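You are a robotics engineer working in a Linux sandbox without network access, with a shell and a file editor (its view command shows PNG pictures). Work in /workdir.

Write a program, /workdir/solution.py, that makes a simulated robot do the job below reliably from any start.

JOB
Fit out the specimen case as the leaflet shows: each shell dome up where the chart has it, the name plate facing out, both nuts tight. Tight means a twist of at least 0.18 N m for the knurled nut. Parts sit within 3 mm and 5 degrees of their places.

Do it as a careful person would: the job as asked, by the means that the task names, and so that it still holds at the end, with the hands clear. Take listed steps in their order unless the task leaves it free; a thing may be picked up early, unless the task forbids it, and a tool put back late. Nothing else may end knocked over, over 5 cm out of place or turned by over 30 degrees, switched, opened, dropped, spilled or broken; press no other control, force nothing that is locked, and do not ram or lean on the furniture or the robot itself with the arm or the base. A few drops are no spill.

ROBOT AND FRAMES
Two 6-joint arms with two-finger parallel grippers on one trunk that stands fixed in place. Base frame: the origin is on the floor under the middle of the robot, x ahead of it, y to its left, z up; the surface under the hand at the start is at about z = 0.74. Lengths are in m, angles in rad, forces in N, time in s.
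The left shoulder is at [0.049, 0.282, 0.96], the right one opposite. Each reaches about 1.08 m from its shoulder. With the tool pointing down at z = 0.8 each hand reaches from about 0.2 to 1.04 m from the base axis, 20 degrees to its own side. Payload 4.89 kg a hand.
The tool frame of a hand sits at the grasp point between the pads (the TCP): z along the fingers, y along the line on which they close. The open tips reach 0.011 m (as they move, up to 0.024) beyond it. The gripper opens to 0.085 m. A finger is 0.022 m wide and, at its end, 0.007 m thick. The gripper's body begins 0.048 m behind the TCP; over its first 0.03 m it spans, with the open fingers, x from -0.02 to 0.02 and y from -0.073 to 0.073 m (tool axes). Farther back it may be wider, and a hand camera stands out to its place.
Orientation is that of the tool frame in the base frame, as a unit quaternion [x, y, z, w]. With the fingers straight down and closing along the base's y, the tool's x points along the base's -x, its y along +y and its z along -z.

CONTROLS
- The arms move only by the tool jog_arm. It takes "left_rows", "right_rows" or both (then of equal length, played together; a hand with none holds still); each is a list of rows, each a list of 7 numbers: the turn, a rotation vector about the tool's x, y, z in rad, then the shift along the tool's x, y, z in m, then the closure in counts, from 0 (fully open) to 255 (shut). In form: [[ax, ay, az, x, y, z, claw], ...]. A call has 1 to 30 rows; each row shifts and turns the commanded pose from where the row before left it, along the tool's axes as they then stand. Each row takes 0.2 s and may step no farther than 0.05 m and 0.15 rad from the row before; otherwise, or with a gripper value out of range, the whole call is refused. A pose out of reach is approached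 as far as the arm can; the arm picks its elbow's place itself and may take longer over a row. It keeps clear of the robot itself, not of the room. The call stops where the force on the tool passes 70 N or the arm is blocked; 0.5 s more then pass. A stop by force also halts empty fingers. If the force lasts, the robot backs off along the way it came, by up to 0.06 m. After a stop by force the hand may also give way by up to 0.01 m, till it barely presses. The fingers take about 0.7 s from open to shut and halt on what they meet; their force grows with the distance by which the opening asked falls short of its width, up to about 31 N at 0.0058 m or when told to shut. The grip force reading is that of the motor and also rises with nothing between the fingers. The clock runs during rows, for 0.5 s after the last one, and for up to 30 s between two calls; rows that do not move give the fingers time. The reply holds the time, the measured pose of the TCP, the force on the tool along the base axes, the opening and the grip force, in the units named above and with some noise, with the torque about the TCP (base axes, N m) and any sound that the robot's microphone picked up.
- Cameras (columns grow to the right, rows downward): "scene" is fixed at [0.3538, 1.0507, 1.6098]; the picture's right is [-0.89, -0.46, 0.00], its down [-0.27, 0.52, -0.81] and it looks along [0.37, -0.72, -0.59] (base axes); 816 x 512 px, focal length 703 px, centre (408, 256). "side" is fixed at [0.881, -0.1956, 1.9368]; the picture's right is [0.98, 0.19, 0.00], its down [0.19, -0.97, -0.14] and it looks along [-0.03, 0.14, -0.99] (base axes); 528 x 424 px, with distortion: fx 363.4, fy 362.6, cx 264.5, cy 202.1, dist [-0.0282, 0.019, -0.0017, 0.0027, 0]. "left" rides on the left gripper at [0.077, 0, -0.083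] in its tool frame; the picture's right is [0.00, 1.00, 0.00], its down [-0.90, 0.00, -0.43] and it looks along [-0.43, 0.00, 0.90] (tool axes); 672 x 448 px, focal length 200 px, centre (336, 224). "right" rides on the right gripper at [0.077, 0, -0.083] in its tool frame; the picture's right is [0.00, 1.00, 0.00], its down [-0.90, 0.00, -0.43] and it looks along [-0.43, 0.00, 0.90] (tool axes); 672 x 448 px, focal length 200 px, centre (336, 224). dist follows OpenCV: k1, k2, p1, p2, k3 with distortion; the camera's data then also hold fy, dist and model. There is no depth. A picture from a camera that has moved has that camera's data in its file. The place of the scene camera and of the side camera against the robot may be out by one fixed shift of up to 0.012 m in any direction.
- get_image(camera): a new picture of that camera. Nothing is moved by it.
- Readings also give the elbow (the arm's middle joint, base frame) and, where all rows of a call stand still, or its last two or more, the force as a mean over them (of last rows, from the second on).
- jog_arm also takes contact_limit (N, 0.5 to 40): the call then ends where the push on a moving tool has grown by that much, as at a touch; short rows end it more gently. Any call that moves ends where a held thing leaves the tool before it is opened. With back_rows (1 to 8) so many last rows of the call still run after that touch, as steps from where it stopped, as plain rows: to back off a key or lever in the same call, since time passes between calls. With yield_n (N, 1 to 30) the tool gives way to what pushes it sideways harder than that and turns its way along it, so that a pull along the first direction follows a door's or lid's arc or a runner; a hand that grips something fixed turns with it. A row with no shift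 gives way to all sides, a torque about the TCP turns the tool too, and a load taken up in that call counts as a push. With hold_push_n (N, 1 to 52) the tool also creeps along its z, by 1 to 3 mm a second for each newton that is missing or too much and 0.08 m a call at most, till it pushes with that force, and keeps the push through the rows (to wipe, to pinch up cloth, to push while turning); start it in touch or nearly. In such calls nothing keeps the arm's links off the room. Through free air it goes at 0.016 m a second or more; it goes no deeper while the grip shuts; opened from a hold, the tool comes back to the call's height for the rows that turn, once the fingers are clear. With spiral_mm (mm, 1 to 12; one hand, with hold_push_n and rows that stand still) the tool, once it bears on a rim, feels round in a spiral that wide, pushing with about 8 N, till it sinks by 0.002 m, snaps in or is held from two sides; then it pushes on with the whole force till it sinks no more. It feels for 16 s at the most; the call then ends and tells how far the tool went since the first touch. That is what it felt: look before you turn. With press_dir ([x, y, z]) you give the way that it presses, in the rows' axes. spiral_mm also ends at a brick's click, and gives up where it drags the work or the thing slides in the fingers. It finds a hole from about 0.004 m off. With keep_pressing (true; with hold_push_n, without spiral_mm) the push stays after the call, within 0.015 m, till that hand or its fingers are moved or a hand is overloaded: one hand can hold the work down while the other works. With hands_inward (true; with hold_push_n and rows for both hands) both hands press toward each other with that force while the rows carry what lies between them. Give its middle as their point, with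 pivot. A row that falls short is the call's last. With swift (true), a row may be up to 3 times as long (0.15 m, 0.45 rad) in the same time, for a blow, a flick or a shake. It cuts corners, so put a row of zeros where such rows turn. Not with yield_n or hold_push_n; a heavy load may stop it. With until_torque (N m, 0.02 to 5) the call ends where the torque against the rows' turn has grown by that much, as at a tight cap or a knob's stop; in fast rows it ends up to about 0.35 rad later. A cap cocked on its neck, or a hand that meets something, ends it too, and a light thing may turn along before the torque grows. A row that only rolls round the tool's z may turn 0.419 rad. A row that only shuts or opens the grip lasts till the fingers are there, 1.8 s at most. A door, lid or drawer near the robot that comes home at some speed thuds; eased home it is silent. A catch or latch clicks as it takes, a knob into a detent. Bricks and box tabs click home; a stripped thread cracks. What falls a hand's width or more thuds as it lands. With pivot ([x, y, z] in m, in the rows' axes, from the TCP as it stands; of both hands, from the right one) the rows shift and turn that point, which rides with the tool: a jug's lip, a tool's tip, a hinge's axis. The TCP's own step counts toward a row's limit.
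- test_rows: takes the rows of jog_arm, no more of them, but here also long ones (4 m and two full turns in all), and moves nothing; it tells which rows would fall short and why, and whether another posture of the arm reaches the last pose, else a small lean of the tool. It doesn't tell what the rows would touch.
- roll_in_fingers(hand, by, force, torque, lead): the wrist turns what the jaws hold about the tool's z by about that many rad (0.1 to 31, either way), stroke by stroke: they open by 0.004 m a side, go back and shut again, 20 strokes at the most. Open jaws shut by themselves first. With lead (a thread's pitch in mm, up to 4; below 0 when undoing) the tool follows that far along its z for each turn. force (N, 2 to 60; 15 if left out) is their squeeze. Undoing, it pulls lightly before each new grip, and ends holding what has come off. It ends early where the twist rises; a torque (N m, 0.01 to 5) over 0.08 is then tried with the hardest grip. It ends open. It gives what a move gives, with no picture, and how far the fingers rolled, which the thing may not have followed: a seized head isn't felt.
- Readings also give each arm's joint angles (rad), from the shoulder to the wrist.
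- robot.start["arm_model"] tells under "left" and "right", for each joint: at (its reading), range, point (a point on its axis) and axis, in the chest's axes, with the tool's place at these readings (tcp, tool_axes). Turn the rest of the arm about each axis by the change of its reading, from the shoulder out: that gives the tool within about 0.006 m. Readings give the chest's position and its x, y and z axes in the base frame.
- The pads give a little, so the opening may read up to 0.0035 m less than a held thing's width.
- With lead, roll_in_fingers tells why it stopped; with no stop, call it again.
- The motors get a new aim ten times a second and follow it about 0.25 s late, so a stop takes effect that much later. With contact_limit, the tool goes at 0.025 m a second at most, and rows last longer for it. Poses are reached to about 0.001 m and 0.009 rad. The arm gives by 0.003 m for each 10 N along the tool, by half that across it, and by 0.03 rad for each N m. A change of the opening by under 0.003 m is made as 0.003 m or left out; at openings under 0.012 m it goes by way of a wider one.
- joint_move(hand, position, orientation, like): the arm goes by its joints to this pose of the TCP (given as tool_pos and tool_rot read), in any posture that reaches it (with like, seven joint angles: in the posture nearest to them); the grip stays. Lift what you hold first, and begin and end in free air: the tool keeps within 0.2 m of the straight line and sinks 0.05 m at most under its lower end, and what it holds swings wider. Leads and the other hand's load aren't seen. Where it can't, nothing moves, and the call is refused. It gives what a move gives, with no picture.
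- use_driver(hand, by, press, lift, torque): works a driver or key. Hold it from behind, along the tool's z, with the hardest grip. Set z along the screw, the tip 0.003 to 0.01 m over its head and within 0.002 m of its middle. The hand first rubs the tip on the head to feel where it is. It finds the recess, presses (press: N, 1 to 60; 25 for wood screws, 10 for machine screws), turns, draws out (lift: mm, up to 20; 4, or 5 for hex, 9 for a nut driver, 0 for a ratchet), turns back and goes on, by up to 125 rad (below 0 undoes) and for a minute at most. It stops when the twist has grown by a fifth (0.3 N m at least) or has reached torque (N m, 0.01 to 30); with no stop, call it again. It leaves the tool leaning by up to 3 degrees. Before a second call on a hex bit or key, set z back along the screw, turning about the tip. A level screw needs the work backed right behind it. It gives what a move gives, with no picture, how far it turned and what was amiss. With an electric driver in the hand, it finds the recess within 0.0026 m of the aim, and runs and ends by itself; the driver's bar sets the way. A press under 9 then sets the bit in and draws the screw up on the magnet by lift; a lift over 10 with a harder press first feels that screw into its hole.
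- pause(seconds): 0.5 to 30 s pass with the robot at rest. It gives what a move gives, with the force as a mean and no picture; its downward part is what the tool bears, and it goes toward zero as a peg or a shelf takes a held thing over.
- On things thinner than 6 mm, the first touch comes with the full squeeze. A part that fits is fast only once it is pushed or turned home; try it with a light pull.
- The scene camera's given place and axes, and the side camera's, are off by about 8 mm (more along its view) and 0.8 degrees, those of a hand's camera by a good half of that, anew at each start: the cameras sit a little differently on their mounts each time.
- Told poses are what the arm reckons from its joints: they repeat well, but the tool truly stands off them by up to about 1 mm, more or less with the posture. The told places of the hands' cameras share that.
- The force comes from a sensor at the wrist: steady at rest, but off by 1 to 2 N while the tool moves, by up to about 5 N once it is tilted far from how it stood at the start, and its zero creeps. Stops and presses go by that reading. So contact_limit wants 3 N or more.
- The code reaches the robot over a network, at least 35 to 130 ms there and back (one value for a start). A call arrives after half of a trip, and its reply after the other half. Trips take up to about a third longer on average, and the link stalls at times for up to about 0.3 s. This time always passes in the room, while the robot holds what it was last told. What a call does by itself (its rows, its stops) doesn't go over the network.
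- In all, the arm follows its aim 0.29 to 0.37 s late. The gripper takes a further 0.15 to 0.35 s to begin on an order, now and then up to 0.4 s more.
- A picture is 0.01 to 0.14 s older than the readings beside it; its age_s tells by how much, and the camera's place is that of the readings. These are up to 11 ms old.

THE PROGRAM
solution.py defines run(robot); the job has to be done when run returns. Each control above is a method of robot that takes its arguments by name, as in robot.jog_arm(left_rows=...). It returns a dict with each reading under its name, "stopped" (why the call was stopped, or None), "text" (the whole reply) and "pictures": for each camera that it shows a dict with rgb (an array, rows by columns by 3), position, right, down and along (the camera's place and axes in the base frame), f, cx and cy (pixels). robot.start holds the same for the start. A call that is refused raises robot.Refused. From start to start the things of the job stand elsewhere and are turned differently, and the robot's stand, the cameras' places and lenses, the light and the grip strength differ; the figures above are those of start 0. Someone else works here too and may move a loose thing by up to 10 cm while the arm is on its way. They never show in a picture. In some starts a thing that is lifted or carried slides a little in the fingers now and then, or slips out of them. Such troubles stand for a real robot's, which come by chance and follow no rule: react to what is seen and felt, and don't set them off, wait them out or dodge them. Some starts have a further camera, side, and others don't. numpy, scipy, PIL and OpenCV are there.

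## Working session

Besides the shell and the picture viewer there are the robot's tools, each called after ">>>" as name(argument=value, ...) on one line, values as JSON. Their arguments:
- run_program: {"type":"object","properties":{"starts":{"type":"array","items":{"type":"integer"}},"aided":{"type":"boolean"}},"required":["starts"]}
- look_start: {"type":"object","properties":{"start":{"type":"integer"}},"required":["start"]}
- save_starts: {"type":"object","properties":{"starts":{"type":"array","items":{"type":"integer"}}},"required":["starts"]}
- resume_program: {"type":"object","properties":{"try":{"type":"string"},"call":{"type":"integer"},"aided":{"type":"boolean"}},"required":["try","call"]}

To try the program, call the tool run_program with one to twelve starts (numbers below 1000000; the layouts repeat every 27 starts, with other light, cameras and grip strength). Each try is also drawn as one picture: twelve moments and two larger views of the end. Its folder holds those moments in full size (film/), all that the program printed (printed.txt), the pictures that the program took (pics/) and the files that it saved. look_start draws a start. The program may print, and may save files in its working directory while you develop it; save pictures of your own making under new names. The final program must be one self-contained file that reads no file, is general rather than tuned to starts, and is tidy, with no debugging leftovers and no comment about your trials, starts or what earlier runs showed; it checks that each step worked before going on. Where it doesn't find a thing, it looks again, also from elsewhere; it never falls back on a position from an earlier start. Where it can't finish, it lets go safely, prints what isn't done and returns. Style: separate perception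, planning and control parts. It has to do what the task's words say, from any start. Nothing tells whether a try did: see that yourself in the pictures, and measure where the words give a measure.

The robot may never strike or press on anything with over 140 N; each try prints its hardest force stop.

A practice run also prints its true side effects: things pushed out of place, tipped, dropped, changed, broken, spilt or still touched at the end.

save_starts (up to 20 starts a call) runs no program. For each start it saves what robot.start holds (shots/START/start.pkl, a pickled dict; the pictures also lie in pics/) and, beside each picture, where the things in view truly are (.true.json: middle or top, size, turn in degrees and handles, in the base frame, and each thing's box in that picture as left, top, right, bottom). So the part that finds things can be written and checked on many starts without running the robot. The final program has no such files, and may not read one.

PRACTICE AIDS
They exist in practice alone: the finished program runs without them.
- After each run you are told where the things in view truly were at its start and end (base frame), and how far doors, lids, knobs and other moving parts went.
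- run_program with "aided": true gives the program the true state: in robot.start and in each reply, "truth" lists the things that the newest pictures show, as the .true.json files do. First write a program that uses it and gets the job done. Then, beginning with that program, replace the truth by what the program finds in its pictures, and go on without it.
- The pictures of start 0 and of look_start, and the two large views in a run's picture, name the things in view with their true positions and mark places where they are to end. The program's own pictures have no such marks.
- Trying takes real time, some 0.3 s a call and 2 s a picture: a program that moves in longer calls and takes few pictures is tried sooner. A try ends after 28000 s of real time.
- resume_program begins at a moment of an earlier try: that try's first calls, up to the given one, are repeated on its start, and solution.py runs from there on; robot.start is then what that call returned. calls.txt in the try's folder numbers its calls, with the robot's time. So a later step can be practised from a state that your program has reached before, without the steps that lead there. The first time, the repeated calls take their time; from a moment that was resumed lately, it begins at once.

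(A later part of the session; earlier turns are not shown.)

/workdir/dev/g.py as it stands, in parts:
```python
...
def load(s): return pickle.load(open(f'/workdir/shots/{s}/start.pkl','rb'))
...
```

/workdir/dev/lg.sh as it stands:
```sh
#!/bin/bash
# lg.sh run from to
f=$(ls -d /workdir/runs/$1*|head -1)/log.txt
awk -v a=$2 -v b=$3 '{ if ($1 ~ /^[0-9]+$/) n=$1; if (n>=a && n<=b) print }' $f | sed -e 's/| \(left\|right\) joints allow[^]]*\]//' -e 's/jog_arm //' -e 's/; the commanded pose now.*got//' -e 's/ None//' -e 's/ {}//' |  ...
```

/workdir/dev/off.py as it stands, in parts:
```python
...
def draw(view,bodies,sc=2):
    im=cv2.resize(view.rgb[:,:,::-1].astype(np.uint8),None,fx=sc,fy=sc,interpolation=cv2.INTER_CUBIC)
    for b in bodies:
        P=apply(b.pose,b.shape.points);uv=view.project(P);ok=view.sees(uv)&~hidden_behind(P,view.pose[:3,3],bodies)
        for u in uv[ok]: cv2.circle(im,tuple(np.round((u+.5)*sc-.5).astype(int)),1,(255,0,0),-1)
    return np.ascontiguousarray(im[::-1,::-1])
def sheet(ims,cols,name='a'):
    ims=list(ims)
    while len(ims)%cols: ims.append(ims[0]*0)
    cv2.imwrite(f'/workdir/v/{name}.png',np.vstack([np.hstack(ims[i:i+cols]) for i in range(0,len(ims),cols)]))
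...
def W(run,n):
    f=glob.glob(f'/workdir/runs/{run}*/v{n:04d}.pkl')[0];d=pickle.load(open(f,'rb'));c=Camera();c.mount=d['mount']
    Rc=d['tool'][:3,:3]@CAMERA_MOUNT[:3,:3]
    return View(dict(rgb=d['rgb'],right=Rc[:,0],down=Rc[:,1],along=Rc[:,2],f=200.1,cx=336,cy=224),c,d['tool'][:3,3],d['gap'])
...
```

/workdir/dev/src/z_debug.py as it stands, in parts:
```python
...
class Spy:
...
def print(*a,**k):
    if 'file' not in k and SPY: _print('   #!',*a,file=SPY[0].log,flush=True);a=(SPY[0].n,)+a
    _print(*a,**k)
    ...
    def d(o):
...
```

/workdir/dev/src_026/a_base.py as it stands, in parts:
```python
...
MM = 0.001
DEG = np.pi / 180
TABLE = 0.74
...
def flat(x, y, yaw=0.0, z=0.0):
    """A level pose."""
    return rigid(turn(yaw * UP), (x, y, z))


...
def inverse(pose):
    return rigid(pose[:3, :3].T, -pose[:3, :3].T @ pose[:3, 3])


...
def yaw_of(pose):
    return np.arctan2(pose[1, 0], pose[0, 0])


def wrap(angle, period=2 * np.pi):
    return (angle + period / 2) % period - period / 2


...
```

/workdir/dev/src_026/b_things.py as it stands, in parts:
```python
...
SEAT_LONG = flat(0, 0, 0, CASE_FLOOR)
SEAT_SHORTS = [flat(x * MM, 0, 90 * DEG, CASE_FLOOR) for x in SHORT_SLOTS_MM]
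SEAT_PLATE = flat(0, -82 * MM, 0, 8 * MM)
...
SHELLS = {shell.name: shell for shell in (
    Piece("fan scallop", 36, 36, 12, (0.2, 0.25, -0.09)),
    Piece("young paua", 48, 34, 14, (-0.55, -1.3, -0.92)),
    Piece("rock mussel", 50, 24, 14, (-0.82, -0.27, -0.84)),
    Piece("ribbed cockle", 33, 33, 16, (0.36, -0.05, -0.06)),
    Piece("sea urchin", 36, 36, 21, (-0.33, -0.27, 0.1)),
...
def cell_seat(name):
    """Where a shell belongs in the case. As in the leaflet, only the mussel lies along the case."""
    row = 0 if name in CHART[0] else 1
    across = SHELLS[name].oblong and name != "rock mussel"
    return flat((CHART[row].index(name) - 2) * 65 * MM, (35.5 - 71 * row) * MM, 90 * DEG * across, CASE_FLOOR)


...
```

```bash
cd /workdir/dev; cat > check.py <<'E'
# python3 check.py 027  -> errors of the parts against their seats, from the logged truth
from off import *
for run in sorted(glob.glob(f'/workdir/runs/{sys.argv[1]}*')):
    for which in sys.argv[2:] or ['final']:
        try: T=json.load(open(run+f'/{which}.json'))
        except Exception: print(run[-9:],'none');continue
        if not T: continue
        P=lambda t: flat(*t['centre'][:2],t['yaw']*DEG,t['foot_top_z'][0])
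        c=[t for t in T if t['name']=='specimen case'][0];C=P(c)@flat(0,3*MM)
        sh=[np.array(t['centre'][:2]) for t in T if t['name']=='short divider']
        sh=[p for p in sh if np.hypot(*(p-C[:2,3]))<.11]
        if len(sh)==4:
            u=C[:2,0];sh.sort(key=lambda p:p@u);d=(sh[3]-sh[0])*3+(sh[2]-sh[1]);C=flat(*(np.mean(sh,0)+C[:2,3])/2,np.arctan2(d[1],d[0])*.5+.5*(yaw_of(C) if abs(yaw_of(C))<3 else 0),TABLE)
        out=[]
        for t in T:
            o=inverse(C)@P(t)
            if t['name'] in SHELLS:
                o=inverse(cell_seat(t['name']))@o;e=np.hypot(*o[:2,3])/MM;y=wrap(yaw_of(o),np.pi)/DEG
                out.append('%s %.1f'%(t['name'].split()[1][:4]+('T' if 'turban' in t['name'] else ''),e)+('/%d'%round(y) if SHELLS[t['name']].oblong else '')+('!' if e>3 or SHELLS[t['name']].oblong and abs(y)>5 else '')+(' tilt%s'%t['tilt'] if t['tilt'] else ''))
            elif t['name']!='specimen case':
                seats={'long divider':[SEAT_LONG],'short divider':SEAT_SHORTS,'name plate':[SEAT_PLATE]}[t['name']]
                e=min(np.linalg.norm((inverse(s)@o)[:3,3]) for s in seats)/MM
                if e>2 or t['tilt']: out.append('%s %.1f tilt %s!'%(t['name'],e,t['tilt']))
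        print(run.split('_')[-1][5:],' '.join(out))
E
python3 check.py 027
```

```text
32 scal 2.2 paua 1.8/4 muss 1.0/2 cock 0.7 urch 0.5 cowr 1.6/-1 snaiT 2.2 snai 0.2 star 1.1
33 scal 0.9 paua 1.7/4 muss 0.8/0 cock 1.7 urch 0.6 cowr 0.8/-4 snaiT 2.5 snai 1.2 star 2.0
34 scal 1.3 paua 4.2/3! muss 0.3/1 cock 0.2 urch 1.6 cowr 0.4/-7! snaiT 1.2 snai 0.8 star 1.3
35 scal 2.3 paua 1.6/2 muss 1.3/-2 cock 1.6 urch 1.5 cowr 1.0/-2 snaiT 0.9 snai 1.4 star 308.3!
36 scal 1.1 paua 0.8/5! muss 1.8/2 cock 1.6 urch 1.4 cowr 1.4/4 snaiT 2.8 snai 1.7 star 1.5
37 scal 11.9! paua 1.8/3 muss 1.3/3 cock 1.5 urch 2.5 cowr 5.0/8! snaiT 1.1 snai 1.2 star 3.2!
38 scal 1.7 paua 2.3/4 muss 1.9/0 cock 1.3 urch 1.6 cowr 0.5/-6! snaiT 1.2 snai 0.2 star 2.6
39 scal 2.2 paua 1.6/3 muss 0.7/1 cock 1.5 urch 2.0 cowr 1.3/2 snaiT 0.3 snai 0.6 star 377.1!
40 scal 1.1 paua 0.4/3 muss 0.2/3 cock 1.8 urch 1.4 cowr 1.6/-2 snaiT 1.2 snai 1.6 star 1.4
41 long divider 270.9 tilt 0! short divider 352.6 tilt 0! short divider 322.3 tilt 0! short divider 293.2 tilt 0! short divider 269.1 tilt 0! name plate 360.0 tilt 0! scal 268.7! paua 269.8/8! muss 397.1/70! cock 553.1! urch 588.4! cowr 320.8/-50! snaiT 178.4! snai 394.9! star 641.6!
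42 short divider 283.5 tilt 0! scal 1.1 paua 2.7/2 muss 0.5/1 cock 2.1 urch 1.1 cowr 2.5/12! snaiT 1.5 snai 0.5 star 3.0!
43 scal 0.7 paua 3.4/5! muss 1.6/0 cock 1.7 urch 1.3 cowr 0.8/-5 snaiT 1.4 snai 1.5 star 3.3!
```

```bash
cd /workdir/dev; ./lg.sh 027_start40 166 212 190
```

```text
166 left 15 t 345.7 [0.8792, 0.1005, 0.917] [0.002, 1.0, 0.002, -0.003] F [-0.2, -0.5, -0.3] M [0.07, -0.01, 0.01] gap 0.0848 0.1 
167 get_image left
168 left 9 t 348.3 [0.86, 0.3512, 0.9507] [0.001, 1.0, 0.002, -0.003] F [1.0, 0.1, 0.1] M [-0.03, 0.14, 0.01] gap 0.0848 0.1 
169 get_image left
170 left 6 t 350.3 [0.74, 0.2609, 0.9206] [0.001, 1.0, 0.002, -0.002] F [1.0, 0.8, 0.3] M [-0.11, 0.13, 0.01] gap 0.0848 0.0 
171 get_image left
   # found fan scallop (830.0 282.0 740.0 yaw 0.00) 0.86
   # found young paua (702.0 290.0 740.0 yaw 0.00) 0.55
   # found rock mussel (798.0 210.0 740.0 yaw 0.00) 0.69
   # found ribbed cockle (920.0 176.0 740.0 yaw 0.00) 0.86
   # found sea urchin (868.0 346.0 740.0 yaw 0.00) 0.61
   # found spotted cowrie (790.0 362.0 740.0 yaw 0.00) 0.57
   # found turban snail (786.0 434.0 740.0 yaw 0.00) 0.71
   # found violet snail (1002.0 236.0 740.0 yaw 0.00) 0.55
   # found cushion star (662.0 144.0 740.0 yaw 0.00) 0.64
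   # found wedge clam (944.0 306.0 740.0 yaw 0.00) 0.77
172 left 8 t 353.5 [0.9451, 0.3464, 0.8215] [0.002, 1.0, 0.002, -0.003] F [-0.5, 1.0, -0.2] M [-0.16, -0.06, 0.02] gap 0.0848 0.0 
173 get_image left
   # sight sea urchin 0.02 (882.5 352.8 740.0 yaw 0.00) 0.80 in case (-459.7 150.3 0.0 yaw 92.82) TRUE (-459.9 149.8 0.0 yaw -101.18) tilt 0
174 left 3 t 354.9 [0.9595, 0.353, 0.8216] [0.001, 1.0, 0.002, -0.003] F [0.4, 0.4, 0.5] M [-0.07, 0.06, 0.01] gap 0.0848 0.1 
175 get_image left
   # sight sea urchin 0.02 (882.6 352.4 740.0 yaw 0.00) 0.84 in case (-459.3 150.4 0.0 yaw 92.82) TRUE (-459.9 149.8 0.0 yaw -101.18) tilt 0
176 left 4 t 356.5 [0.8822, 0.353, 0.7927] [0.001, 1.0, 0.002, -0.002] F [0.6, 0.7, 0.7] M [-0.1, 0.08, 0.02] gap 0.0475 0.1 
177 left 15 {'contact_limit': 3} t 360.1 [0.8824, 0.3531, 0.7615] [0.002, 1.0, 0.002, -0.003] F [0.3, 0.5, 0.7] M [-0.09, 0.01, 0.02] gap 0.0475 0.2 stopped in row 15 (left hand): the force 
   # take sea urchin width 36.00 short 4.50 yaw -0.00
178 left 1 t 361.0 [0.8825, 0.3531, 0.7636] [0.001, 1.0, 0.002, -0.003] F [-0.1, 1.0, 0.3] M [-0.15, -0.01, 0.01] gap 0.0475 0.1 
179 left 1 t 362.5 [0.8825, 0.3531, 0.7636] [0.001, 1.0, 0.002, -0.003] F [-0.2, 0.9, 0.3] M [-0.15, -0.03, 0.02] gap 0.0348 25.6 
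   # gap 34.80
180 left 20 t 368.1 [0.7407, 0.1518, 0.7847] [0.002, 1.0, -0.001, -0.001] F [0.9, 1.6, 5.7] M [-0.1, -0.05, 0.0] gap 0.0 15.7 stopped in row 20 (left hand): the force on the tool passed its 
   #! sea urchin: the left hand was stopped in row 20 (left hand): the force on the tool passed its limit at 70 N (the readings are from after the stop); the commanded pose is now the measur
181 left 1 t 368.9 [0.7393, 0.1523, 0.7848] [0.002, 1.0, 0.0, -0.002] F [-1.1, 0.7, 0.1] M [-0.13, -0.08, 0.02] gap 0.0 18.4 stopped in row 1 (left hand): the held thing left the tool; the c
182 left 1 t 369.8 [0.7392, 0.1523, 0.7849] [0.002, 1.0, 0.0, -0.002] F [-0.8, 0.7, -1.1] M [-0.12, -0.12, 0.01] gap 0.0 18.1  stops so far: 1, the hardest at 70 N
183 left 2 t 370.9 [0.7389, 0.1522, 0.8302] [0.002, 1.0, 0.0, -0.002] F [0.0, 0.4, 0.5] M [-0.07, 0.01, 0.01] gap 0.0 18.3  stops so far: 1, the hardest at 70 N
184 right 1 t 371.8 [0.5592, -0.4998, 0.9792] [0.001, 1.0, 0.0, 0.002] F [0.7, 0.5, 0.4] M [-0.06, 0.1, -0.01] gap 0.0845 0.1  stops so far: 1, the hardest at 70 N
185 left 13 t 376.1 [0.5596, 0.5021, 0.9784] [0.002, 1.0, -0.003, 0.002] F [0.4, -1.1, 0.0] M [0.15, 0.05, 0.01] gap 0.0848 0.1  stops so far: 1, the hardest at 70 N
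186 right 20 t 380.8 [0.7853, 0.1252, 0.8219] [0.001, 1.0, -0.001, 0.001] F [0.3, 0.2, 0.2] M [-0.02, 0.03, 0.02] gap 0.0845 0.0  stops so far: 1, the hardest at 70 N
187 get_image right
   # sight sea urchin 0.02 (740.3 152.3 740.0 yaw 0.00) 0.87 in case (-252.4 18.1 0.0 yaw 92.82) TRUE (-252.2 18.9 0.0 yaw -103.18) tilt 0
188 right 5 t 382.6 [0.7416, 0.1523, 0.7931] [0.001, 1.0, -0.001, 0.002] F [0.3, 0.5, 0.6] M [-0.05, 0.06, 0.0] gap 0.0475 0.0  stops so far: 1, the hardest at 70 N
189 right 15 {'contact_limit': 3} t 386.2 [0.7414, 0.1517, 0.7612] [0.001, 1.0, 0.0, 0.001] F [-0.2, 0.2, 1.6] M [-0.01, 0.0, 0.01] gap 0.0475 0.0 stopped in row 15 (right hand): the force o
   # take sea urchin width 36.00 short 4.33 yaw -0.00
190 right 1 t 387.1 [0.7416, 0.1521, 0.7634] [0.001, 1.0, -0.001, 0.001] F [0.1, 0.8, 0.9] M [-0.11, 0.02, -0.02] gap 0.0475 0.0  stops so far: 1, the hardest at 70 N
191 right 1 t 388.4 [0.7416, 0.1521, 0.7634] [0.001, 1.0, -0.001, 0.001] F [0.2, 0.6, 0.9] M [-0.08, 0.04, -0.01] gap 0.0348 25.7  stops so far: 1, the hardest at 70 N
   # gap 34.80
192 right 25 t 394.1 [0.7398, -0.2303, 0.8114] [-0.39, 0.921, -0.002, 0.001] F [0.2, 0.6, 0.6] M [-0.08, 0.03, 0.01] gap 0.0348 25.5  stops so far: 1, the hardest at 70 N
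193 get_image right
   # refit case 0 (710.1 -99.4 740.0 yaw -92.72) 0.84 239 moved 0.56
194 right 1 t 395.1 [0.7398, -0.2301, 0.8113] [-0.39, 0.921, -0.002, 0.001] F [0.1, 0.9, 0.7] M [-0.13, 0.02, 0.02] gap 0.0348 26.1  stops so far: 1, the hardest at 70 N
195 right 18 {'contact_limit': 3} t 399.5 [0.7405, -0.2299, 0.7713] [-0.39, 0.921, -0.002, 0.001] F [0.2, 0.9, 1.1] M [-0.12, 0.04, 0.0] gap 0.0348 25.9 stopped in row 18 (right hand): the f
   # put 3.91 34.80
196 right 1 t 400.8 [0.7404, -0.2299, 0.7714] [-0.394, 0.919, -0.002, 0.001] F [0.3, 1.0, 0.9] M [-0.15, 0.07, 0.0] gap 0.0387 0.1  stops so far: 1, the hardest at 70 N
197 right 4 t 402.3 [0.7402, -0.2302, 0.8064] [-0.394, 0.919, -0.001, 0.002] F [0.6, 1.0, -0.4] M [-0.13, 0.1, -0.02] gap 0.0387 0.0  stops so far: 1, the hardest at 70 N
198 right 8 t 404.6 [0.8161, -0.2311, 0.8221] [0.003, 1.0, -0.003, 0.001] F [0.3, 1.0, 0.8] M [-0.14, 0.04, 0.0] gap 0.0845 0.1  stops so far: 1, the hardest at 70 N
199 get_image right
   # refit case 0 (710.3 -99.5 739.2 yaw -92.72) 0.90 162 moved 0.19
   # sight sea urchin 0.02 (739.7 -230.5 748.0 yaw 0.00) 1.00 in case (129.4 35.6 8.0 yaw 92.72) TRUE (129.9 35.9 8.0 yaw -57.28) tilt 0
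   # DONE sea urchin
200 right 13 t 408.0 [0.559, -0.5, 0.9789] [0.002, 1.0, -0.002, 0.002] F [0.8, 1.0, 0.5] M [-0.14, 0.12, 0.0] gap 0.0845 0.1  stops so far: 1, the hardest at 70 N
201 left 14 t 411.7 [0.9593, 0.3108, 0.8235] [0.002, 1.0, -0.003, 0.001] F [1.5, 0.1, -0.3] M [-0.03, 0.21, 0.03] gap 0.0848 0.0  stops so far: 1, the hardest at 70 N
202 get_image left
   # sight wedge clam 0.02 (880.0 299.3 740.0 yaw 94.00) 0.26 in case (-406.5 150.6 0.0 yaw -173.28) 
   # sight wedge clam 0.11 (875.7 297.2 740.0 yaw 107.00) 1.13 in case (-404.1 146.4 0.0 yaw -160.28) 
203 left 3 t 413.6 [0.9522, 0.2967, 0.8223] [0.002, 1.0, -0.003, 0.001] F [0.0, 1.1, 0.1] M [-0.16, 0.01, 0.03] gap 0.0848 0.1  stops so far: 1, the hardest at 70 N
204 get_image left
   # sight wedge clam 0.02 (875.3 297.5 740.0 yaw 107.00) 1.14 in case (-404.4 146.0 0.0 yaw -160.28) 
205 left 12 t 416.9 [0.8746, 0.2973, 0.7938] [0.598, 0.802, -0.003, 0.003] F [0.5, 0.9, -0.1] M [-0.15, 0.06, 0.02] gap 0.042 0.0  stops so far: 1, the hardest at 70 N
206 left 15 {'contact_limit': 3} t 420.1 [0.8752, 0.2975, 0.7682] [0.597, 0.802, -0.003, 0.003] F [0.4, 0.3, 0.3] M [-0.05, 0.06, 0.02] gap 0.042 0.0 stopped in row 13 (left hand): the force
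   # take wedge clam width 30.00 short 10.22 yaw -73.00
   #! wedge clam: the fingers met something beside the wedge clam
207 left 2 t 421.2 [0.8748, 0.2976, 0.8297] [0.597, 0.802, -0.003, 0.002] F [0.2, 0.3, -0.2] M [-0.05, 0.02, 0.01] gap 0.042 0.0  stops so far: 1, the hardest at 70 N
208 right 1 t 422.1 [0.5587, -0.5, 0.979] [0.002, 1.0, -0.003, 0.002] F [0.4, 0.4, 0.3] M [-0.03, 0.07, 0.0] gap 0.0845 0.0  stops so far: 1, the hardest at 70 N
209 left 12 t 425.8 [0.9518, 0.2971, 0.8221] [-0.001, 1.0, -0.002, 0.002] F [0.1, 0.7, -0.3] M [-0.12, 0.02, 0.02] gap 0.0853 0.2  stops so far: 1, the hardest at 70 N
210 get_image left
   # sight wedge clam 0.02 (875.4 297.3 740.0 yaw 107.00) 1.12 in case (-404.2 146.1 0.0 yaw -160.28) 
211 left 12 t 429.1 [0.8749, 0.2969, 0.7937] [0.595, 0.803, 0.0, 0.002] F [0.5, 0.2, 0.1] M [-0.04, 0.06, 0.02] gap 0.0415 0.0  stops so far: 1, the hardest at 70 N
212 left 15 {'contact_limit': 3} t 432.6 [0.8748, 0.2968, 0.766] [0.595, 0.804, -0.001, 0.001] F [-0.2, 0.6, 0.8] M [-0.12, -0.04, 0.02] gap 0.0415 0.0 stopped in row 15 (left hand): the for
   # take wedge clam width 30.00 short 8.06 yaw -73.00
```

```bash
cd /workdir/dev; ./lg.sh 027_start41 22 52 170; ./lg.sh 027_start42 143 150 200
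```

```text
22 right 15 t 50.1 [0.8016, -0.0927, 0.8474] [0.001, 1.0, -0.002, 0.001] F [0.2, 0.1, -0.1] M [-0.02, 0.0, 0.01] gap 0.0853 0.1 
23 get_image right
   # refit lid 0 (725.5 -92.7 740.1 yaw -93.45) 0.97 271 moved 0.14
24 right 6 t 52.2 [0.7216, -0.0931, 0.7979] [0.03, 0.997, -0.004, 0.077] F [0.5, 0.4, 0.0] M [-0.08, 0.08, 0.0] gap 0.0395 0.0 
25 right 11 {'contact_limit': 4.0} t 55.1 [0.7209, -0.0926, 0.7734] [0.03, 0.997, -0.004, 0.077] F [0.3, 0.4, 0.2] M [-0.07, 0.06, 0.0] gap 0.0395 0.1 
26 right 1 t 56.5 [0.7209, -0.0925, 0.7734] [0.03, 0.997, -0.004, 0.077] F [0.2, 0.6, 0.3] M [-0.08, 0.06, -0.01] gap 0.0227 20.9 
27 right 17 t 60.6 [0.7406, -0.3127, 0.8398] [0.03, 0.997, -0.004, 0.077] F [0.5, 0.4, -3.5] M [-0.07, 0.09, -0.02] gap 0.0227 20.8 
28 left 16 t 65.5 [0.896, 0.0824, 0.856] [0.002, 1.0, -0.001, 0.0] F [0.4, 0.5, -0.7] M [-0.07, 0.05, 0.0] gap 0.0853 0.1 
29 get_image left
   # refit case 0 (932.2 -63.0 740.2 yaw -90.72) 0.89 282 moved 0.73
30 left 14 t 70.1 [0.859, -0.0093, 0.8158] [0.713, 0.701, 0.0, 0.0] F [0.3, 0.3, -0.2] M [-0.04, 0.04, 0.02] gap 0.0293 0.0 
31 left 13 {'contact_limit': 4.0} t 74.3 [0.8594, -0.0096, 0.7866] [0.713, 0.701, -0.001, 0.001] F [0.2, 0.2, -0.1] M [-0.02, 0.04, 0.02] gap 0.0293 0.0 
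32 left 1 t 75.9 [0.8587, -0.0101, 0.7857] [0.713, 0.701, 0.0, 0.0] F [-0.7, -1.0, 0.1] M [-0.03, 0.09, 0.0] gap 0.0107 21.1 
33 left 21 {'contact_limit': 12} t 84.8 [0.6557, -0.0354, 0.7875] [0.727, 0.687, 0.0, 0.001] F [4.3, 1.3, 2.5] M [0.02, -0.02, 0.23] gap 0.0112 20.5 
34 left 1 t 86.8 [0.6558, -0.0354, 0.7874] [0.727, 0.687, 0.0, 0.001] F [0.6, 0.3, -0.5] M [-0.03, 0.08, 0.0] gap 0.0295 0.0 
35 left 2 t 87.9 [0.6544, -0.0354, 0.8264] [0.73, 0.684, 0.0, 0.001] F [0.3, 0.1, -0.8] M [-0.03, 0.04, -0.02] gap 0.0295 0.1 
36 left 14 t 91.5 [0.8037, 0.008, 0.8559] [0.0, 1.0, 0.0, 0.002] F [0.2, -0.1, 0.1] M [-0.01, 0.02, 0.0] gap 0.0853 0.1 
37 get_image left
   # refit case 0 (727.0 -90.5 739.7 yaw -92.98) 0.93 245 moved 0.81
38 left 17 t 95.7 [0.5595, 0.5011, 0.9789] [0.0, 1.0, 0.0, 0.002] F [0.6, -0.1, -0.2] M [0.03, 0.06, 0.0] gap 0.0853 0.1 
   # work (725.4 -92.7 740.0 yaw -93.45) case (727.0 -90.5 740.0 yaw -92.98) parking (915.9 -65.9 740.0 yaw -91.07)
39 right 19 t 100.3 [0.9103, -0.0663, 0.7819] [0.011, 0.997, -0.003, 0.076] F [0.4, 0.0, -3.6] M [-0.01, 0.07, 0.0] gap 0.0227 20.7 
40 right 5 {'contact_limit': 3} t 102.0 [0.9108, -0.0664, 0.7733] [0.011, 0.997, -0.003, 0.077] F [-0.6, 0.8, -1.8] M [-0.16, -0.1, -0.02] gap 0.0227 20.9 stopped in row 
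41 right 1 t 103.4 [0.9108, -0.0664, 0.7733] [0.011, 0.997, -0.003, 0.077] F [0.5, 0.5, 0.2] M [-0.09, 0.06, -0.02] gap 0.0395 0.1 
42 right 1 t 104.3 [0.9104, -0.0664, 0.8027] [0.011, 0.997, -0.003, 0.077] F [0.3, 0.1, -0.8] M [0.0, 0.04, -0.03] gap 0.0395 0.1 
   # DONE bringing the case within reach
43 right 17 t 108.5 [0.5598, -0.4999, 0.9809] [0.001, 1.0, -0.001, 0.003] F [0.9, 0.5, -0.5] M [-0.08, 0.11, -0.01] gap 0.0853 0.1 
44 left 17 t 112.6 [0.8036, -0.0113, 0.8562] [0.001, 1.0, 0.001, 0.001] F [0.2, 0.0, -0.1] M [0.0, 0.04, 0.0] gap 0.0853 0.0 
45 get_image left
46 left 13 t 116.1 [0.7339, -0.1275, 0.8169] [0.676, 0.737, 0.001, 0.0] F [0.3, 0.5, -0.2] M [-0.08, 0.06, 0.02] gap 0.0853 0.1 
47 get_image left
48 left 13 t 119.5 [0.7785, -0.1313, 0.8269] [0.002, 1.0, 0.002, 0.001] F [0.4, 0.3, -0.1] M [-0.04, 0.06, 0.01] gap 0.0853 0.1 
49 get_image left
50 left 13 t 122.9 [0.7338, -0.014, 0.8169] [-0.675, 0.738, -0.001, 0.001] F [0.2, 0.4, -0.1] M [-0.06, 0.02, 0.0] gap 0.0853 0.1 
51 get_image left
   # refit case 0 (726.9 -90.1 740.1 yaw -93.07) 0.95 259 moved 0.35
   # camera [ 1.6  4.3 13.1  8.5 -1.7 -1.1] 0.00 (726.9 -90.5 740.0 yaw -93.32)
   #! calibrating the left camera: a camera could not be calibrated
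52 left 1 t 126.6 [0.7334, -0.0139, 0.8293] [-0.675, 0.738, -0.001, 0.001] F [-0.1, 0.3, 0.1] M [-0.04, -0.02, -0.01] gap 0.0853 0.0 
143 right 2 t 296.0 [0.7388, -0.1657, 0.8196] [-0.01, 1.0, 0.0, 0.0] F [-0.3, 0.6, -0.1] M [-0.07, -0.02, -0.03] gap 0.0159 0.1 
   # DONE short divider 3
144 right 14 t 299.6 [0.954, -0.5606, 0.8315] [0.6, 0.8, 0.001, 0.001] F [-0.2, 0.7, -0.2] M [-0.08, -0.04, -0.01] gap 0.0848 0.1 
145 get_image right
   # rack fit (983.7 -522.8 748.0 yaw -73.72) 0.98
146 right 4 t 302.4 [0.9742, -0.5371, 0.8147] [0.6, 0.8, 0.001, 0.001] F [0.2, 0.3, 0.6] M [-0.04, 0.03, 0.0] gap 0.0173 0.1 | right hand out of reach, approached as far as the arm can: row 4 (row 4: 
147 right 9 {'contact_limit': 4.0} t 303.9 [0.9766, -0.5375, 0.8033] [0.6, 0.8, 0.002, 0.003] F [-0.1, 1.1, 0.6] M [-0.16, 0.01, 0.0] gap 0.0173 0.1 | right hand out of reach, approached as far as the
148 right 1 t 305.2 [0.9767, -0.5379, 0.8033] [0.6, 0.8, 0.002, 0.003] F [0.0, 1.4, 0.1] M [-0.19, 0.01, -0.02] gap 0.0 22.0 
149 right 1 t 306.6 [0.9767, -0.5379, 0.8034] [0.6, 0.8, 0.002, 0.003] F [-0.1, 1.4, 0.4] M [-0.2, -0.01, -0.02] gap 0.0081 0.0 
   #! short divider 4: the right hand missed its grip
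150 left 1 t 307.5 [0.5621, 0.5002, 0.9803] [0.002, 1.0, 0.003, 0.0] F [0.3, -1.3, -0.9] M [0.21, 0.05, 0.01] gap 0.0853 0.1 
```

```bash
cd /workdir/dev; f() { ./lg.sh $1 $2 $3 200 | sed -e 's/ M \[[^]]*\]//' -e 's/stopped in row \([0-9]*\).*changed.*/touch@\1/' -e 's/|.*//' ; }; f 027_start35 217 225; echo; f 027_start39 252 269; echo; f 027_start38 308 324; echo; f 027_start34 168 185
```

```text
217 left 11 t 461.6 [0.8915, 0.137, 0.7758] [0.293, 0.955, -0.017, 0.049] F [-0.3, -0.3, -0.5] gap 0.0353 5.1 
218 left 7 {'contact_limit': 3} t 462.0 [0.8915, 0.1369, 0.7754] [0.296, 0.954, -0.017, 0.049] F [-0.5, 0.4, -0.9] gap 0.029 0.1 stopped in row 1 (left hand): the held thing lef
   # put 16.10 29.00
219 left 1 t 463.5 [0.8915, 0.137, 0.7753] [0.297, 0.953, -0.017, 0.049] F [-0.8, 0.1, -1.1] gap 0.0327 0.1 
220 left 4 t 465.1 [0.8915, 0.1371, 0.8103] [0.297, 0.953, -0.017, 0.049] F [-0.5, 0.0, -1.5] gap 0.0327 0.1 
221 left 8 t 467.4 [0.9267, 0.1521, 0.8222] [0.002, 1.0, 0.001, 0.001] F [-0.6, 0.2, -0.4] gap 0.0851 0.0 
222 get_image left
   # sight cushion star 0.02 (894.1 131.1 740.0 yaw 33.50) 0.75 in case (-227.3 186.3 0.0 yaw 121.25) TRUE (-227.2 186.2 0.0 yaw -23.25) tilt 0
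223 left 5 t 469.3 [0.8934, 0.1332, 0.792] [-0.132, 0.991, -0.001, -0.001] F [-0.8, -0.2, -0.4] gap 0.0512 0.1 
224 left 15 {'contact_limit': 3} t 472.2 [0.8936, 0.1332, 0.7717] [-0.132, 0.991, -0.001, -0.001] F [-0.6, 0.1, -0.3] gap 0.0512 0.0 stopped in row 11 (left hand): the force on 
   # take cushion star width 39.48 short 15.40 yaw 15.50
   #! cushion star: the fingers met something beside the cushion star
225 left 2 t 473.3 [0.8927, 0.1328, 0.8302] [-0.132, 0.991, -0.001, -0.001] F [-1.3, -0.1, -0.4] gap 0.0512 0.0 

252 left 13 t 509.2 [0.9984, 0.2491, 0.8514] [0.001, 0.995, -0.001, 0.103] F [-0.3, -0.3, -0.6] gap 0.0848 0.0 
253 get_image left
   # sight cushion star 0.02 (998.4 235.6 740.0 yaw 11.50) 0.70 in case (-294.7 270.0 0.0 yaw 103.18) TRUE (-295.2 270.6 0.0 yaw -38.32) tilt 0
254 left 3 t 511.3 [0.9991, 0.236, 0.7939] [-0.032, 0.994, 0.003, 0.104] F [0.0, -0.1, 0.3] gap 0.0529 0.1 
255 left 15 {'contact_limit': 3} t 514.9 [0.9987, 0.2363, 0.7625] [-0.032, 0.994, 0.003, 0.103] F [-0.2, -0.2, 0.6] gap 0.0529 0.2 stopped in row 15 (left hand): the force on the to
   # take cushion star width 40.72 short 4.66 yaw 3.88
256 left 1 t 515.9 [0.9986, 0.2362, 0.7643] [-0.032, 0.994, 0.003, 0.104] F [0.1, -0.2, 0.5] gap 0.0529 0.0 
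257 left 1 t 517.8 [0.9997, 0.2366, 0.7775] [-0.032, 0.994, 0.004, 0.107] F [-0.3, 0.5, 2.1] gap 0.0 15.1 stopped in row 1 (left hand): the held thing left the tool; the comman
258 left 1 t 518.7 [0.9997, 0.2366, 0.7775] [-0.032, 0.994, 0.004, 0.107] F [-0.6, 0.4, 3.8] gap 0.0 15.1 
259 left 1 t 520.3 [0.9995, 0.2366, 0.7775] [-0.032, 0.994, 0.004, 0.106] F [1.2, 0.4, 2.4] gap 0.008 0.1 
   #! cushion star: the left hand missed its grip
260 left 2 t 521.4 [0.9982, 0.237, 0.8289] [-0.032, 0.994, 0.004, 0.106] F [-0.3, 0.3, -0.6] gap 0.008 0.1 
261 right 1 t 522.2 [0.5584, -0.4993, 0.9783] [0.003, 1.0, 0.003, 0.001] F [-0.4, -0.8, -0.4] gap 0.0848 0.0 
262 left 3 t 524.6 [0.9987, 0.2491, 0.8517] [-0.001, 0.994, 0.001, 0.107] F [0.3, 0.0, -0.4] gap 0.0848 0.0 
263 get_image left
   # sight cushion star 0.02 (1000.4 234.5 740.0 yaw 5.00) 0.73 in case (-293.7 272.0 0.0 yaw 96.68) TRUE (-293.2 272.6 0.0 yaw -46.32) tilt 0
264 left 3 t 526.7 [1.0003, 0.2343, 0.7944] [-0.03, 0.991, 0.006, 0.132] F [-0.4, 0.3, 0.4] gap 0.0529 0.1 
265 left 15 {'contact_limit': 3} t 530.5 [1.0004, 0.2343, 0.7627] [-0.03, 0.991, 0.005, 0.132] F [0.6, -0.4, 1.0] gap 0.0529 0.0 stopped in row 15 (left hand): the force on the to
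   # take cushion star width 40.81 short 4.65 yaw 3.84
266 left 1 t 531.4 [1.0004, 0.2345, 0.7651] [-0.03, 0.991, 0.006, 0.132] F [0.4, 0.3, 0.1] gap 0.0529 0.1 
267 left 1 t 533.1 [1.0017, 0.2343, 0.7773] [-0.029, 0.99, 0.005, 0.138] F [0.1, 0.2, 17.7] gap 0.0 15.1 
268 left 1 t 535.5 [1.0015, 0.2343, 0.7776] [-0.029, 0.99, 0.005, 0.137] F [-0.8, 0.1, 0.2] gap 0.008 0.0 
   #! cushion star: the left hand missed its grip
269 left 2 t 536.6 [1.0011, 0.2347, 0.8179] [-0.03, 0.991, 0.003, 0.133] F [0.0, -0.3, 0.3] gap 0.008 0.1 

308 left 9 t 636.4 [0.9119, 0.2399, 0.8213] [0.001, 1.0, 0.0, -0.001] F [-0.2, 1.3, 0.3] gap 0.0847 0.1 
309 get_image left
   # sight cushion star 0.02 (837.5 236.0 740.0 yaw 57.50) 1.08 in case (256.6 -111.8 0.0 yaw -33.07) TRUE (257.6 -111.3 0.0 yaw 39.43) tilt 0
310 left 4 t 638.1 [0.8376, 0.2344, 0.7918] [-0.031, 1.0, 0.0, -0.001] F [0.2, 1.5, 1.2] gap 0.0507 0.0 
311 left 15 {'contact_limit': 3} t 641.8 [0.8377, 0.2343, 0.7606] [-0.031, 1.0, 0.0, -0.001] F [0.2, 1.8, 1.8] gap 0.0513 0.1 stopped in row 15 (left hand): the force on the tool
   # take cushion star width 39.48 short 4.30 yaw 3.50
312 left 1 t 642.7 [0.8375, 0.2341, 0.7625] [-0.031, 1.0, 0.0, -0.001] F [0.2, 0.8, 0.8] gap 0.0513 0.0 
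313 left 1 t 644.2 [0.838, 0.2342, 0.7636] [-0.031, 1.0, 0.0, 0.0] F [0.8, 1.4, 2.9] gap 0.0 26.2 
314 left 1 t 645.6 [0.8373, 0.2344, 0.764] [-0.031, 1.0, 0.0, 0.0] F [-0.7, 2.1, 4.0] gap 0.0082 0.0 
   #! cushion star: the left hand missed its grip
315 left 2 t 646.7 [0.8369, 0.2341, 0.8289] [-0.031, 1.0, 0.0, 0.0] F [-0.2, 1.3, 0.0] gap 0.0082 0.0 
316 right 1 t 647.7 [0.5587, -0.4985, 0.9807] [0.001, 1.0, -0.001, 0.002] F [-0.5, -0.4, -0.5] gap 0.0847 0.1 
317 left 4 t 650.0 [0.9138, 0.2361, 0.8213] [0.0, 1.0, 0.0, -0.001] F [0.6, 1.1, 0.3] gap 0.0853 0.0 
318 get_image left
   # sight cushion star 0.02 (785.5 295.9 740.0 yaw -6.00) 0.55 in case (317.0 -60.4 0.0 yaw -96.57) TRUE (319.1 -60.9 0.0 yaw 39.43) tilt 0
319 left 4 t 651.8 [0.8622, 0.296, 0.8214] [-0.001, 1.0, 0.0, 0.0] F [-0.8, 1.4, 0.8] gap 0.0853 0.0 
320 get_image left
   # sight cushion star 0.02 (786.8 296.7 740.0 yaw 57.50) 1.06 in case (317.8 -61.7 0.0 yaw -33.07) TRUE (319.1 -60.9 0.0 yaw 39.43) tilt 0
321 left 4 t 653.5 [0.7867, 0.2948, 0.7923] [-0.029, 1.0, 0.0, 0.0] F [-0.4, 0.8, 0.2] gap 0.0513 0.1 
322 left 15 {'contact_limit': 3} t 657.2 [0.7869, 0.2953, 0.7605] [-0.029, 1.0, 0.0, 0.0] F [0.3, 1.9, 1.4] gap 0.0513 0.5 stopped in row 15 (left hand): the force on the tool chan
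   # take cushion star width 39.48 short 4.20 yaw 3.50
323 left 1 t 658.2 [0.7869, 0.2953, 0.7626] [-0.029, 1.0, 0.0, 0.0] F [-0.1, 1.4, -0.2] gap 0.0513 0.0 
324 left 1 t 660.2 [0.787, 0.2952, 0.7627] [-0.029, 1.0, 0.0, 0.0] F [-0.1, 1.6, -0.5] gap 0.0394 32.6 
   # gap 39.40

168 get_image left
   # found fan scallop (1006.0 200.0 740.0 yaw 0.00) 0.79
   # found young paua (766.0 400.0 740.0 yaw 0.00) 0.59
   # found rock mussel (838.0 242.0 740.0 yaw 0.00) 0.76
   # found ribbed cockle (968.0 470.0 740.0 yaw 0.00) 0.78
   # found sea urchin (770.0 320.0 740.0 yaw 0.00) 0.75
   # found spotted cowrie (910.0 306.0 740.0 yaw 0.00) 0.75
   # found turban snail (858.0 398.0 740.0 yaw 0.00) 0.78
   # found violet snail (992.0 316.0 740.0 yaw 0.00) 0.70
   # found cushion star (658.0 370.0 740.0 yaw 0.00) 0.69
   # found wedge clam (712.0 218.0 740.0 yaw 0.00) 0.78
169 left 6 t 363.4 [0.7881, 0.218, 0.8221] [0.0, 1.0, 0.001, -0.002] F [0.3, 0.1, 0.1] gap 0.0848 0.0 
170 get_image left
   # sight wedge clam 0.02 (709.7 215.2 740.0 yaw 88.00) 1.15 in case (-255.1 13.3 0.0 yaw 173.81) 
171 left 13 t 367.2 [0.7087, 0.215, 0.793] [-0.695, 0.719, 0.002, -0.001] F [-0.3, 0.3, -0.1] gap 0.0416 0.0 
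172 left 15 {'contact_limit': 3} t 371.0 [0.7087, 0.215, 0.7622] [-0.695, 0.719, 0.001, 0.0] F [-0.3, -0.1, 1.7] gap 0.0416 0.1 stopped in row 15 (left hand): the force on the to
   # take wedge clam width 30.00 short 4.34 yaw 88.00
173 left 1 t 372.1 [0.7088, 0.2149, 0.7631] [-0.695, 0.719, 0.002, -0.001] F [-0.3, -0.5, 0.6] gap 0.0416 0.1 
174 left 1 t 374.2 [0.7089, 0.215, 0.7638] [-0.695, 0.719, 0.001, 0.0] F [0.4, 0.3, 1.9] gap 0.0 32.3 
175 left 1 t 375.6 [0.7087, 0.215, 0.7641] [-0.695, 0.719, 0.001, 0.0] F [-1.1, 0.3, 1.0] gap 0.008 0.1 
   #! wedge clam: the left hand missed its grip
176 left 2 t 376.8 [0.7088, 0.2157, 0.8295] [-0.695, 0.719, 0.001, 0.0] F [-0.2, -0.2, -0.2] gap 0.008 0.0 
177 right 1 t 377.9 [0.562, -0.5013, 0.9804] [-0.004, 1.0, 0.0, -0.001] F [-0.8, 0.0, -1.1] gap 0.0844 0.1 
178 left 13 t 382.3 [0.7861, 0.2154, 0.8215] [0.001, 1.0, 0.003, -0.002] F [-0.4, 0.2, 0.5] gap 0.0852 0.2 
179 get_image left
   # sight wedge clam 0.02 (756.8 187.2 740.0 yaw 76.50) 0.18 in case (-223.7 58.2 0.0 yaw 162.31) 
   # sight wedge clam 0.11 (784.2 278.2 740.0 yaw 81.50) 1.01 in case (-312.5 92.2 0.0 yaw 167.31) 
180 left 5 t 384.9 [0.8608, 0.2786, 0.8215] [0.0, 1.0, 0.003, -0.002] F [-0.2, -0.3, 0.2] gap 0.0852 0.0 
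181 get_image left
   # sight wedge clam 0.02 (785.0 278.3 740.0 yaw 83.50) 1.17 in case (-312.5 93.0 0.0 yaw 169.31) 
182 left 13 t 388.6 [0.7841, 0.2788, 0.7932] [-0.665, 0.747, 0.001, 0.0] F [-0.6, -0.1, 0.4] gap 0.042 0.0 
183 left 15 {'contact_limit': 3} t 392.4 [0.7846, 0.2785, 0.7621] [-0.665, 0.747, 0.001, 0.0] F [-0.4, 0.1, 1.1] gap 0.042 0.1 stopped in row 15 (left hand): the force on the too
   # take wedge clam width 30.00 short 4.14 yaw 83.50
184 left 1 t 393.5 [0.7848, 0.2785, 0.7636] [-0.665, 0.747, 0.001, 0.0] F [-0.4, 0.3, 0.3] gap 0.042 0.0 
185 left 1 t 395.8 [0.7849, 0.2785, 0.7638] [-0.665, 0.747, 0.001, 0.0] F [-0.5, 0.5, 0.5] gap 0.0284 40.9 
   # gap 28.40
```

```bash
cd /workdir/dev; f() { ./lg.sh $1 $2 $3 200 | sed -e 's/ M \[[^]]*\]//' -e 's/stopped in row \([0-9]*\).*changed.*/touch@\1/' -e 's/|.*//' ; }; f 027_start35 210 217; python3 - <<'E'
from off import *
sheet([draw(W('027_start35',222),[],1),draw(W('027_start40',204),[],1),draw(W('027_start41',47),[],1),draw(W('027_start41',49),[],1)],2)
E
grep -h -B8 -A8 "# steer" ../runs/027*/log.txt | grep "# steer\|# sight" | sed -e 's/0.02 ([^)]*)//' | cut -c4-140 | head -70
```

```text
210 right 13 t 444.9 [0.5597, -0.5, 0.9795] [-0.003, 1.0, -0.002, 0.003] F [0.6, 0.6, -0.6] gap 0.0851 0.1 
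211 left 16 t 449.0 [0.9452, 0.1453, 0.8521] [0.001, 0.999, 0.001, 0.05] F [-0.7, 0.6, -0.8] gap 0.0851 0.0 
212 get_image left
   # sight cushion star 0.02 (940.3 121.5 740.0 yaw 37.00) 0.76 in case (-215.9 232.1 0.0 yaw 124.75) TRUE (-215.3 233.7 0.0 yaw -18.25) tilt 0
213 left 7 t 451.9 [0.9414, 0.1192, 0.7932] [0.293, 0.955, -0.017, 0.049] F [-0.7, -0.4, -0.8] gap 0.0525 0.1 
214 left 15 {'contact_limit': 3} t 455.7 [0.942, 0.1183, 0.7606] [0.293, 0.955, -0.017, 0.049] F [-0.6, -0.1, 0.1] gap 0.0525 0.0 stopped in row 15 (left hand): the force on the 
   # take cushion star width 40.81 short 3.93 yaw -33.73
215 left 1 t 456.6 [0.9419, 0.1185, 0.7628] [0.293, 0.955, -0.017, 0.049] F [-0.2, 0.4, -1.0] gap 0.0525 0.0 
216 left 1 t 458.6 [0.9421, 0.1185, 0.7633] [0.293, 0.955, -0.017, 0.049] F [-0.2, 0.2, -0.8] gap 0.0409 29.0 
   # gap 40.90
217 left 11 t 461.6 [0.8915, 0.137, 0.7758] [0.293, 0.955, -0.017, 0.049] F [-0.3, -0.3, -0.5] gap 0.0353 5.1 
# sight spotted cowrie  0.68 in case (-128.9 -37.0 8.0 yaw -94.55) TRUE (-129.6 -36.7 8.0 yaw 87.95) tilt 0
# steer 7.30 4.55 [-1.46 -1.06]
# sight spotted cowrie  0.71 in case (-129.2 -37.0 8.0 yaw -94.56) TRUE (-129.6 -36.7 8.0 yaw 87.94) tilt 0
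# steer 7.10 4.56 [-1.49 -0.8 ]
# sight spotted cowrie  0.75 in case (-129.4 -37.0 8.0 yaw -94.57) TRUE (-129.8 -36.9 8.0 yaw 87.93) tilt 0
# steer 7.10 4.57 [-1.53 -0.61]
# sight spotted cowrie  0.74 in case (-129.1 -36.7 8.0 yaw 87.40) TRUE (-129.5 -35.6 8.0 yaw 87.90) tilt 0
# sight turban snail  0.49 in case (-67.7 -34.7 8.0 yaw -90.16) TRUE (-65.2 -34.5 8.0 yaw 58.84) tilt 0
# steer 6.26 -0.00 [0.82 2.7 ]
# sight turban snail  0.49 in case (-65.8 -37.8 8.0 yaw -90.16) TRUE (-66.4 -34.6 8.0 yaw 58.84) tilt 0
# steer 6.95 -0.00 [-2.26  0.8 ]
# sight turban snail  0.48 in case (-69.0 -35.3 8.0 yaw -90.14) TRUE (-66.4 -34.6 8.0 yaw 58.86) tilt 0
# steer 7.27 -0.00 [0.19 4.05]
# sight turban snail  0.49 in case (-66.4 -36.6 8.0 yaw -90.14) TRUE (-66.6 -34.7 8.0 yaw 58.86) tilt 0
# sight spotted cowrie  0.68 in case (-129.9 -35.3 8.0 yaw 80.95) TRUE (-129.7 -35.2 8.0 yaw 85.95) tilt 0
# steer 6.71 9.05 [ 0.21 -0.1 ]
# sight spotted cowrie  0.68 in case (-129.7 -35.5 8.0 yaw 80.94) TRUE (-129.5 -35.5 8.0 yaw 85.94) tilt 0
# steer 7.04 9.06 [ 0.02 -0.31]
# sight spotted cowrie  0.67 in case (-129.7 -35.5 8.0 yaw 80.97) TRUE (-129.3 -35.4 8.0 yaw 85.97) tilt 0
# steer 7.10 9.03 [-0.01 -0.31]
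# sight spotted cowrie  0.68 in case (-129.6 -35.3 8.0 yaw 80.93) TRUE (-129.5 -34.9 8.0 yaw 85.93) tilt 0
# sight turban snail  0.60 in case (-64.9 -37.9 8.0 yaw -87.13) TRUE (-62.7 -37.2 8.0 yaw 143.87) tilt 0
# steer 6.72 0.00 [-2.39 -0.02]
# sight turban snail  0.59 in case (-64.8 -37.8 8.0 yaw -87.11) TRUE (-62.9 -37.0 8.0 yaw 143.89) tilt 0
# steer 6.38 0.00 [-2.33 -0.09]
# sight turban snail  0.58 in case (-64.8 -38.0 8.0 yaw -87.16) TRUE (-62.0 -36.9 8.0 yaw 143.84) tilt 0
# steer 6.68 0.00 [-2.5 -0.1]
# sight turban snail  0.56 in case (-64.7 -38.0 8.0 yaw -87.12) TRUE (-62.7 -37.0 8.0 yaw 143.88) tilt 0
# sight young paua  1.12 in case (-66.7 33.8 8.0 yaw -91.48) TRUE (-65.9 33.5 8.0 yaw -85.98) tilt 0
# steer 6.04 1.48 [-1.66  1.75]
# sight young paua  1.12 in case (-66.4 34.0 8.0 yaw -91.49) TRUE (-65.7 33.6 8.0 yaw -85.99) tilt 0
# sight ribbed cockle  0.67 in case (63.1 34.0 8.0 yaw -87.09) TRUE (62.3 35.0 8.0 yaw -124.09) tilt 0
# steer 7.55 0.00 [-1.44  1.99]
# sight ribbed cockle  0.65 in case (63.0 34.4 8.0 yaw -87.05) TRUE (61.9 35.0 8.0 yaw -124.05) tilt 0
# steer 7.74 0.00 [-0.98  2.07]
# sight ribbed cockle  0.64 in case (63.8 34.3 8.0 yaw -87.05) TRUE (63.1 35.2 8.0 yaw -124.05) tilt 0
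# sight turban snail  0.49 in case (-61.0 -35.3 8.0 yaw 85.46) TRUE (-65.6 -34.6 8.0 yaw 23.46) tilt 0
# steer 8.55 -0.00 [-0.55  3.99]
# sight turban snail  0.49 in case (-63.7 -33.3 8.0 yaw 85.44) TRUE (-65.5 -34.7 8.0 yaw 23.44) tilt 0
# steer 6.36 -0.00 [-2.25  1.15]
# sight turban snail  0.50 in case (-61.6 -32.7 8.0 yaw 85.46) TRUE (-65.6 -34.6 8.0 yaw 23.46) tilt 0
# steer 8.16 -0.00 [-3.11  3.19]
# sight turban snail  0.49 in case (-64.0 -33.0 8.0 yaw 85.47) TRUE (-65.4 -34.7 8.0 yaw 23.47) tilt 0
# sight young paua  1.21 in case (-66.7 31.9 8.0 yaw 90.51) TRUE (-67.0 31.9 8.0 yaw -86.49) tilt 0
# steer 6.44 -0.51 [ 3.69 -1.43]
# sight young paua  1.25 in case (-67.0 31.9 8.0 yaw 91.97) TRUE (-67.4 32.1 8.0 yaw -86.53) tilt 0
# steer 6.33 -1.97 [ 3.8  -1.73]
# sight young paua  1.22 in case (-66.9 31.6 8.0 yaw 93.49) TRUE (-67.0 32.0 8.0 yaw -86.51) tilt 0
# steer 6.44 -3.49 [ 4.06 -1.58]
# sight young paua  1.24 in case (-67.0 31.9 8.0 yaw 90.50) TRUE (-67.2 31.8 8.0 yaw -87.50) tilt 0
# sight spotted cowrie  0.59 in case (-130.5 -35.1 8.0 yaw 79.46) TRUE (-130.4 -35.5 8.0 yaw 82.46) tilt 0
# steer 7.46 10.54 [-0.34 -0.57]
# sight spotted cowrie  0.60 in case (-130.5 -34.9 8.0 yaw 79.46) TRUE (-130.3 -35.3 8.0 yaw 82.46) tilt 0
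# steer 7.01 10.54 [-0.55 -0.55]
# sight spotted cowrie  0.59 in case (-130.6 -34.8 8.0 yaw 79.48) TRUE (-130.3 -35.4 8.0 yaw 82.48) tilt 0
# steer 7.13 10.52 [-0.65 -0.63]
# sight spotted cowrie  0.57 in case (-130.2 -35.6 8.0 yaw 80.99) TRUE (-130.4 -35.3 8.0 yaw 82.49) tilt 0
# sight turban snail  0.61 in case (-68.6 -37.0 8.0 yaw 87.52) TRUE (-65.5 -34.9 8.0 yaw 137.52) tilt 0
# steer 6.66 -0.00 [ 1.63 -3.5 ]
# sight turban snail  0.55 in case (-65.5 -37.5 8.0 yaw 87.52) TRUE (-65.7 -34.8 8.0 yaw 137.52) tilt 0
# sight spotted cowrie  0.49 in case (-132.5 -41.6 8.0 yaw -142.50) TRUE (-130.3 -35.4 8.0 yaw 87.50) tilt 0
# steer 7.10 52.50 [ 6.18 -2.21]
# sight spotted cowrie  0.61 in case (-129.6 -34.8 8.0 yaw -98.49) TRUE (-130.5 -35.5 8.0 yaw 88.51) tilt 0
# steer 6.20 8.49 [-0.73  0.41]
# sight spotted cowrie  0.51 in case (-132.4 -40.5 8.0 yaw -139.47) TRUE (-130.2 -35.4 8.0 yaw 88.53) tilt 0
# steer 7.21 49.47 [ 5.07 -2.2 ]
# sight spotted cowrie  0.49 in case (-131.7 -40.7 8.0 yaw -137.97) TRUE (-130.4 -35.4 8.0 yaw 88.53) tilt 0
# sight cushion star  1.21 in case (63.9 -33.5 8.0 yaw 85.70) TRUE (64.5 -32.5 8.0 yaw 13.70) tilt 0
# steer 6.49 -0.00 [-1.97 -1.19]
# sight cushion star  1.23 in case (64.1 -35.8 8.0 yaw 85.72) TRUE (65.3 -34.5 8.0 yaw 12.72) tilt 0
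```

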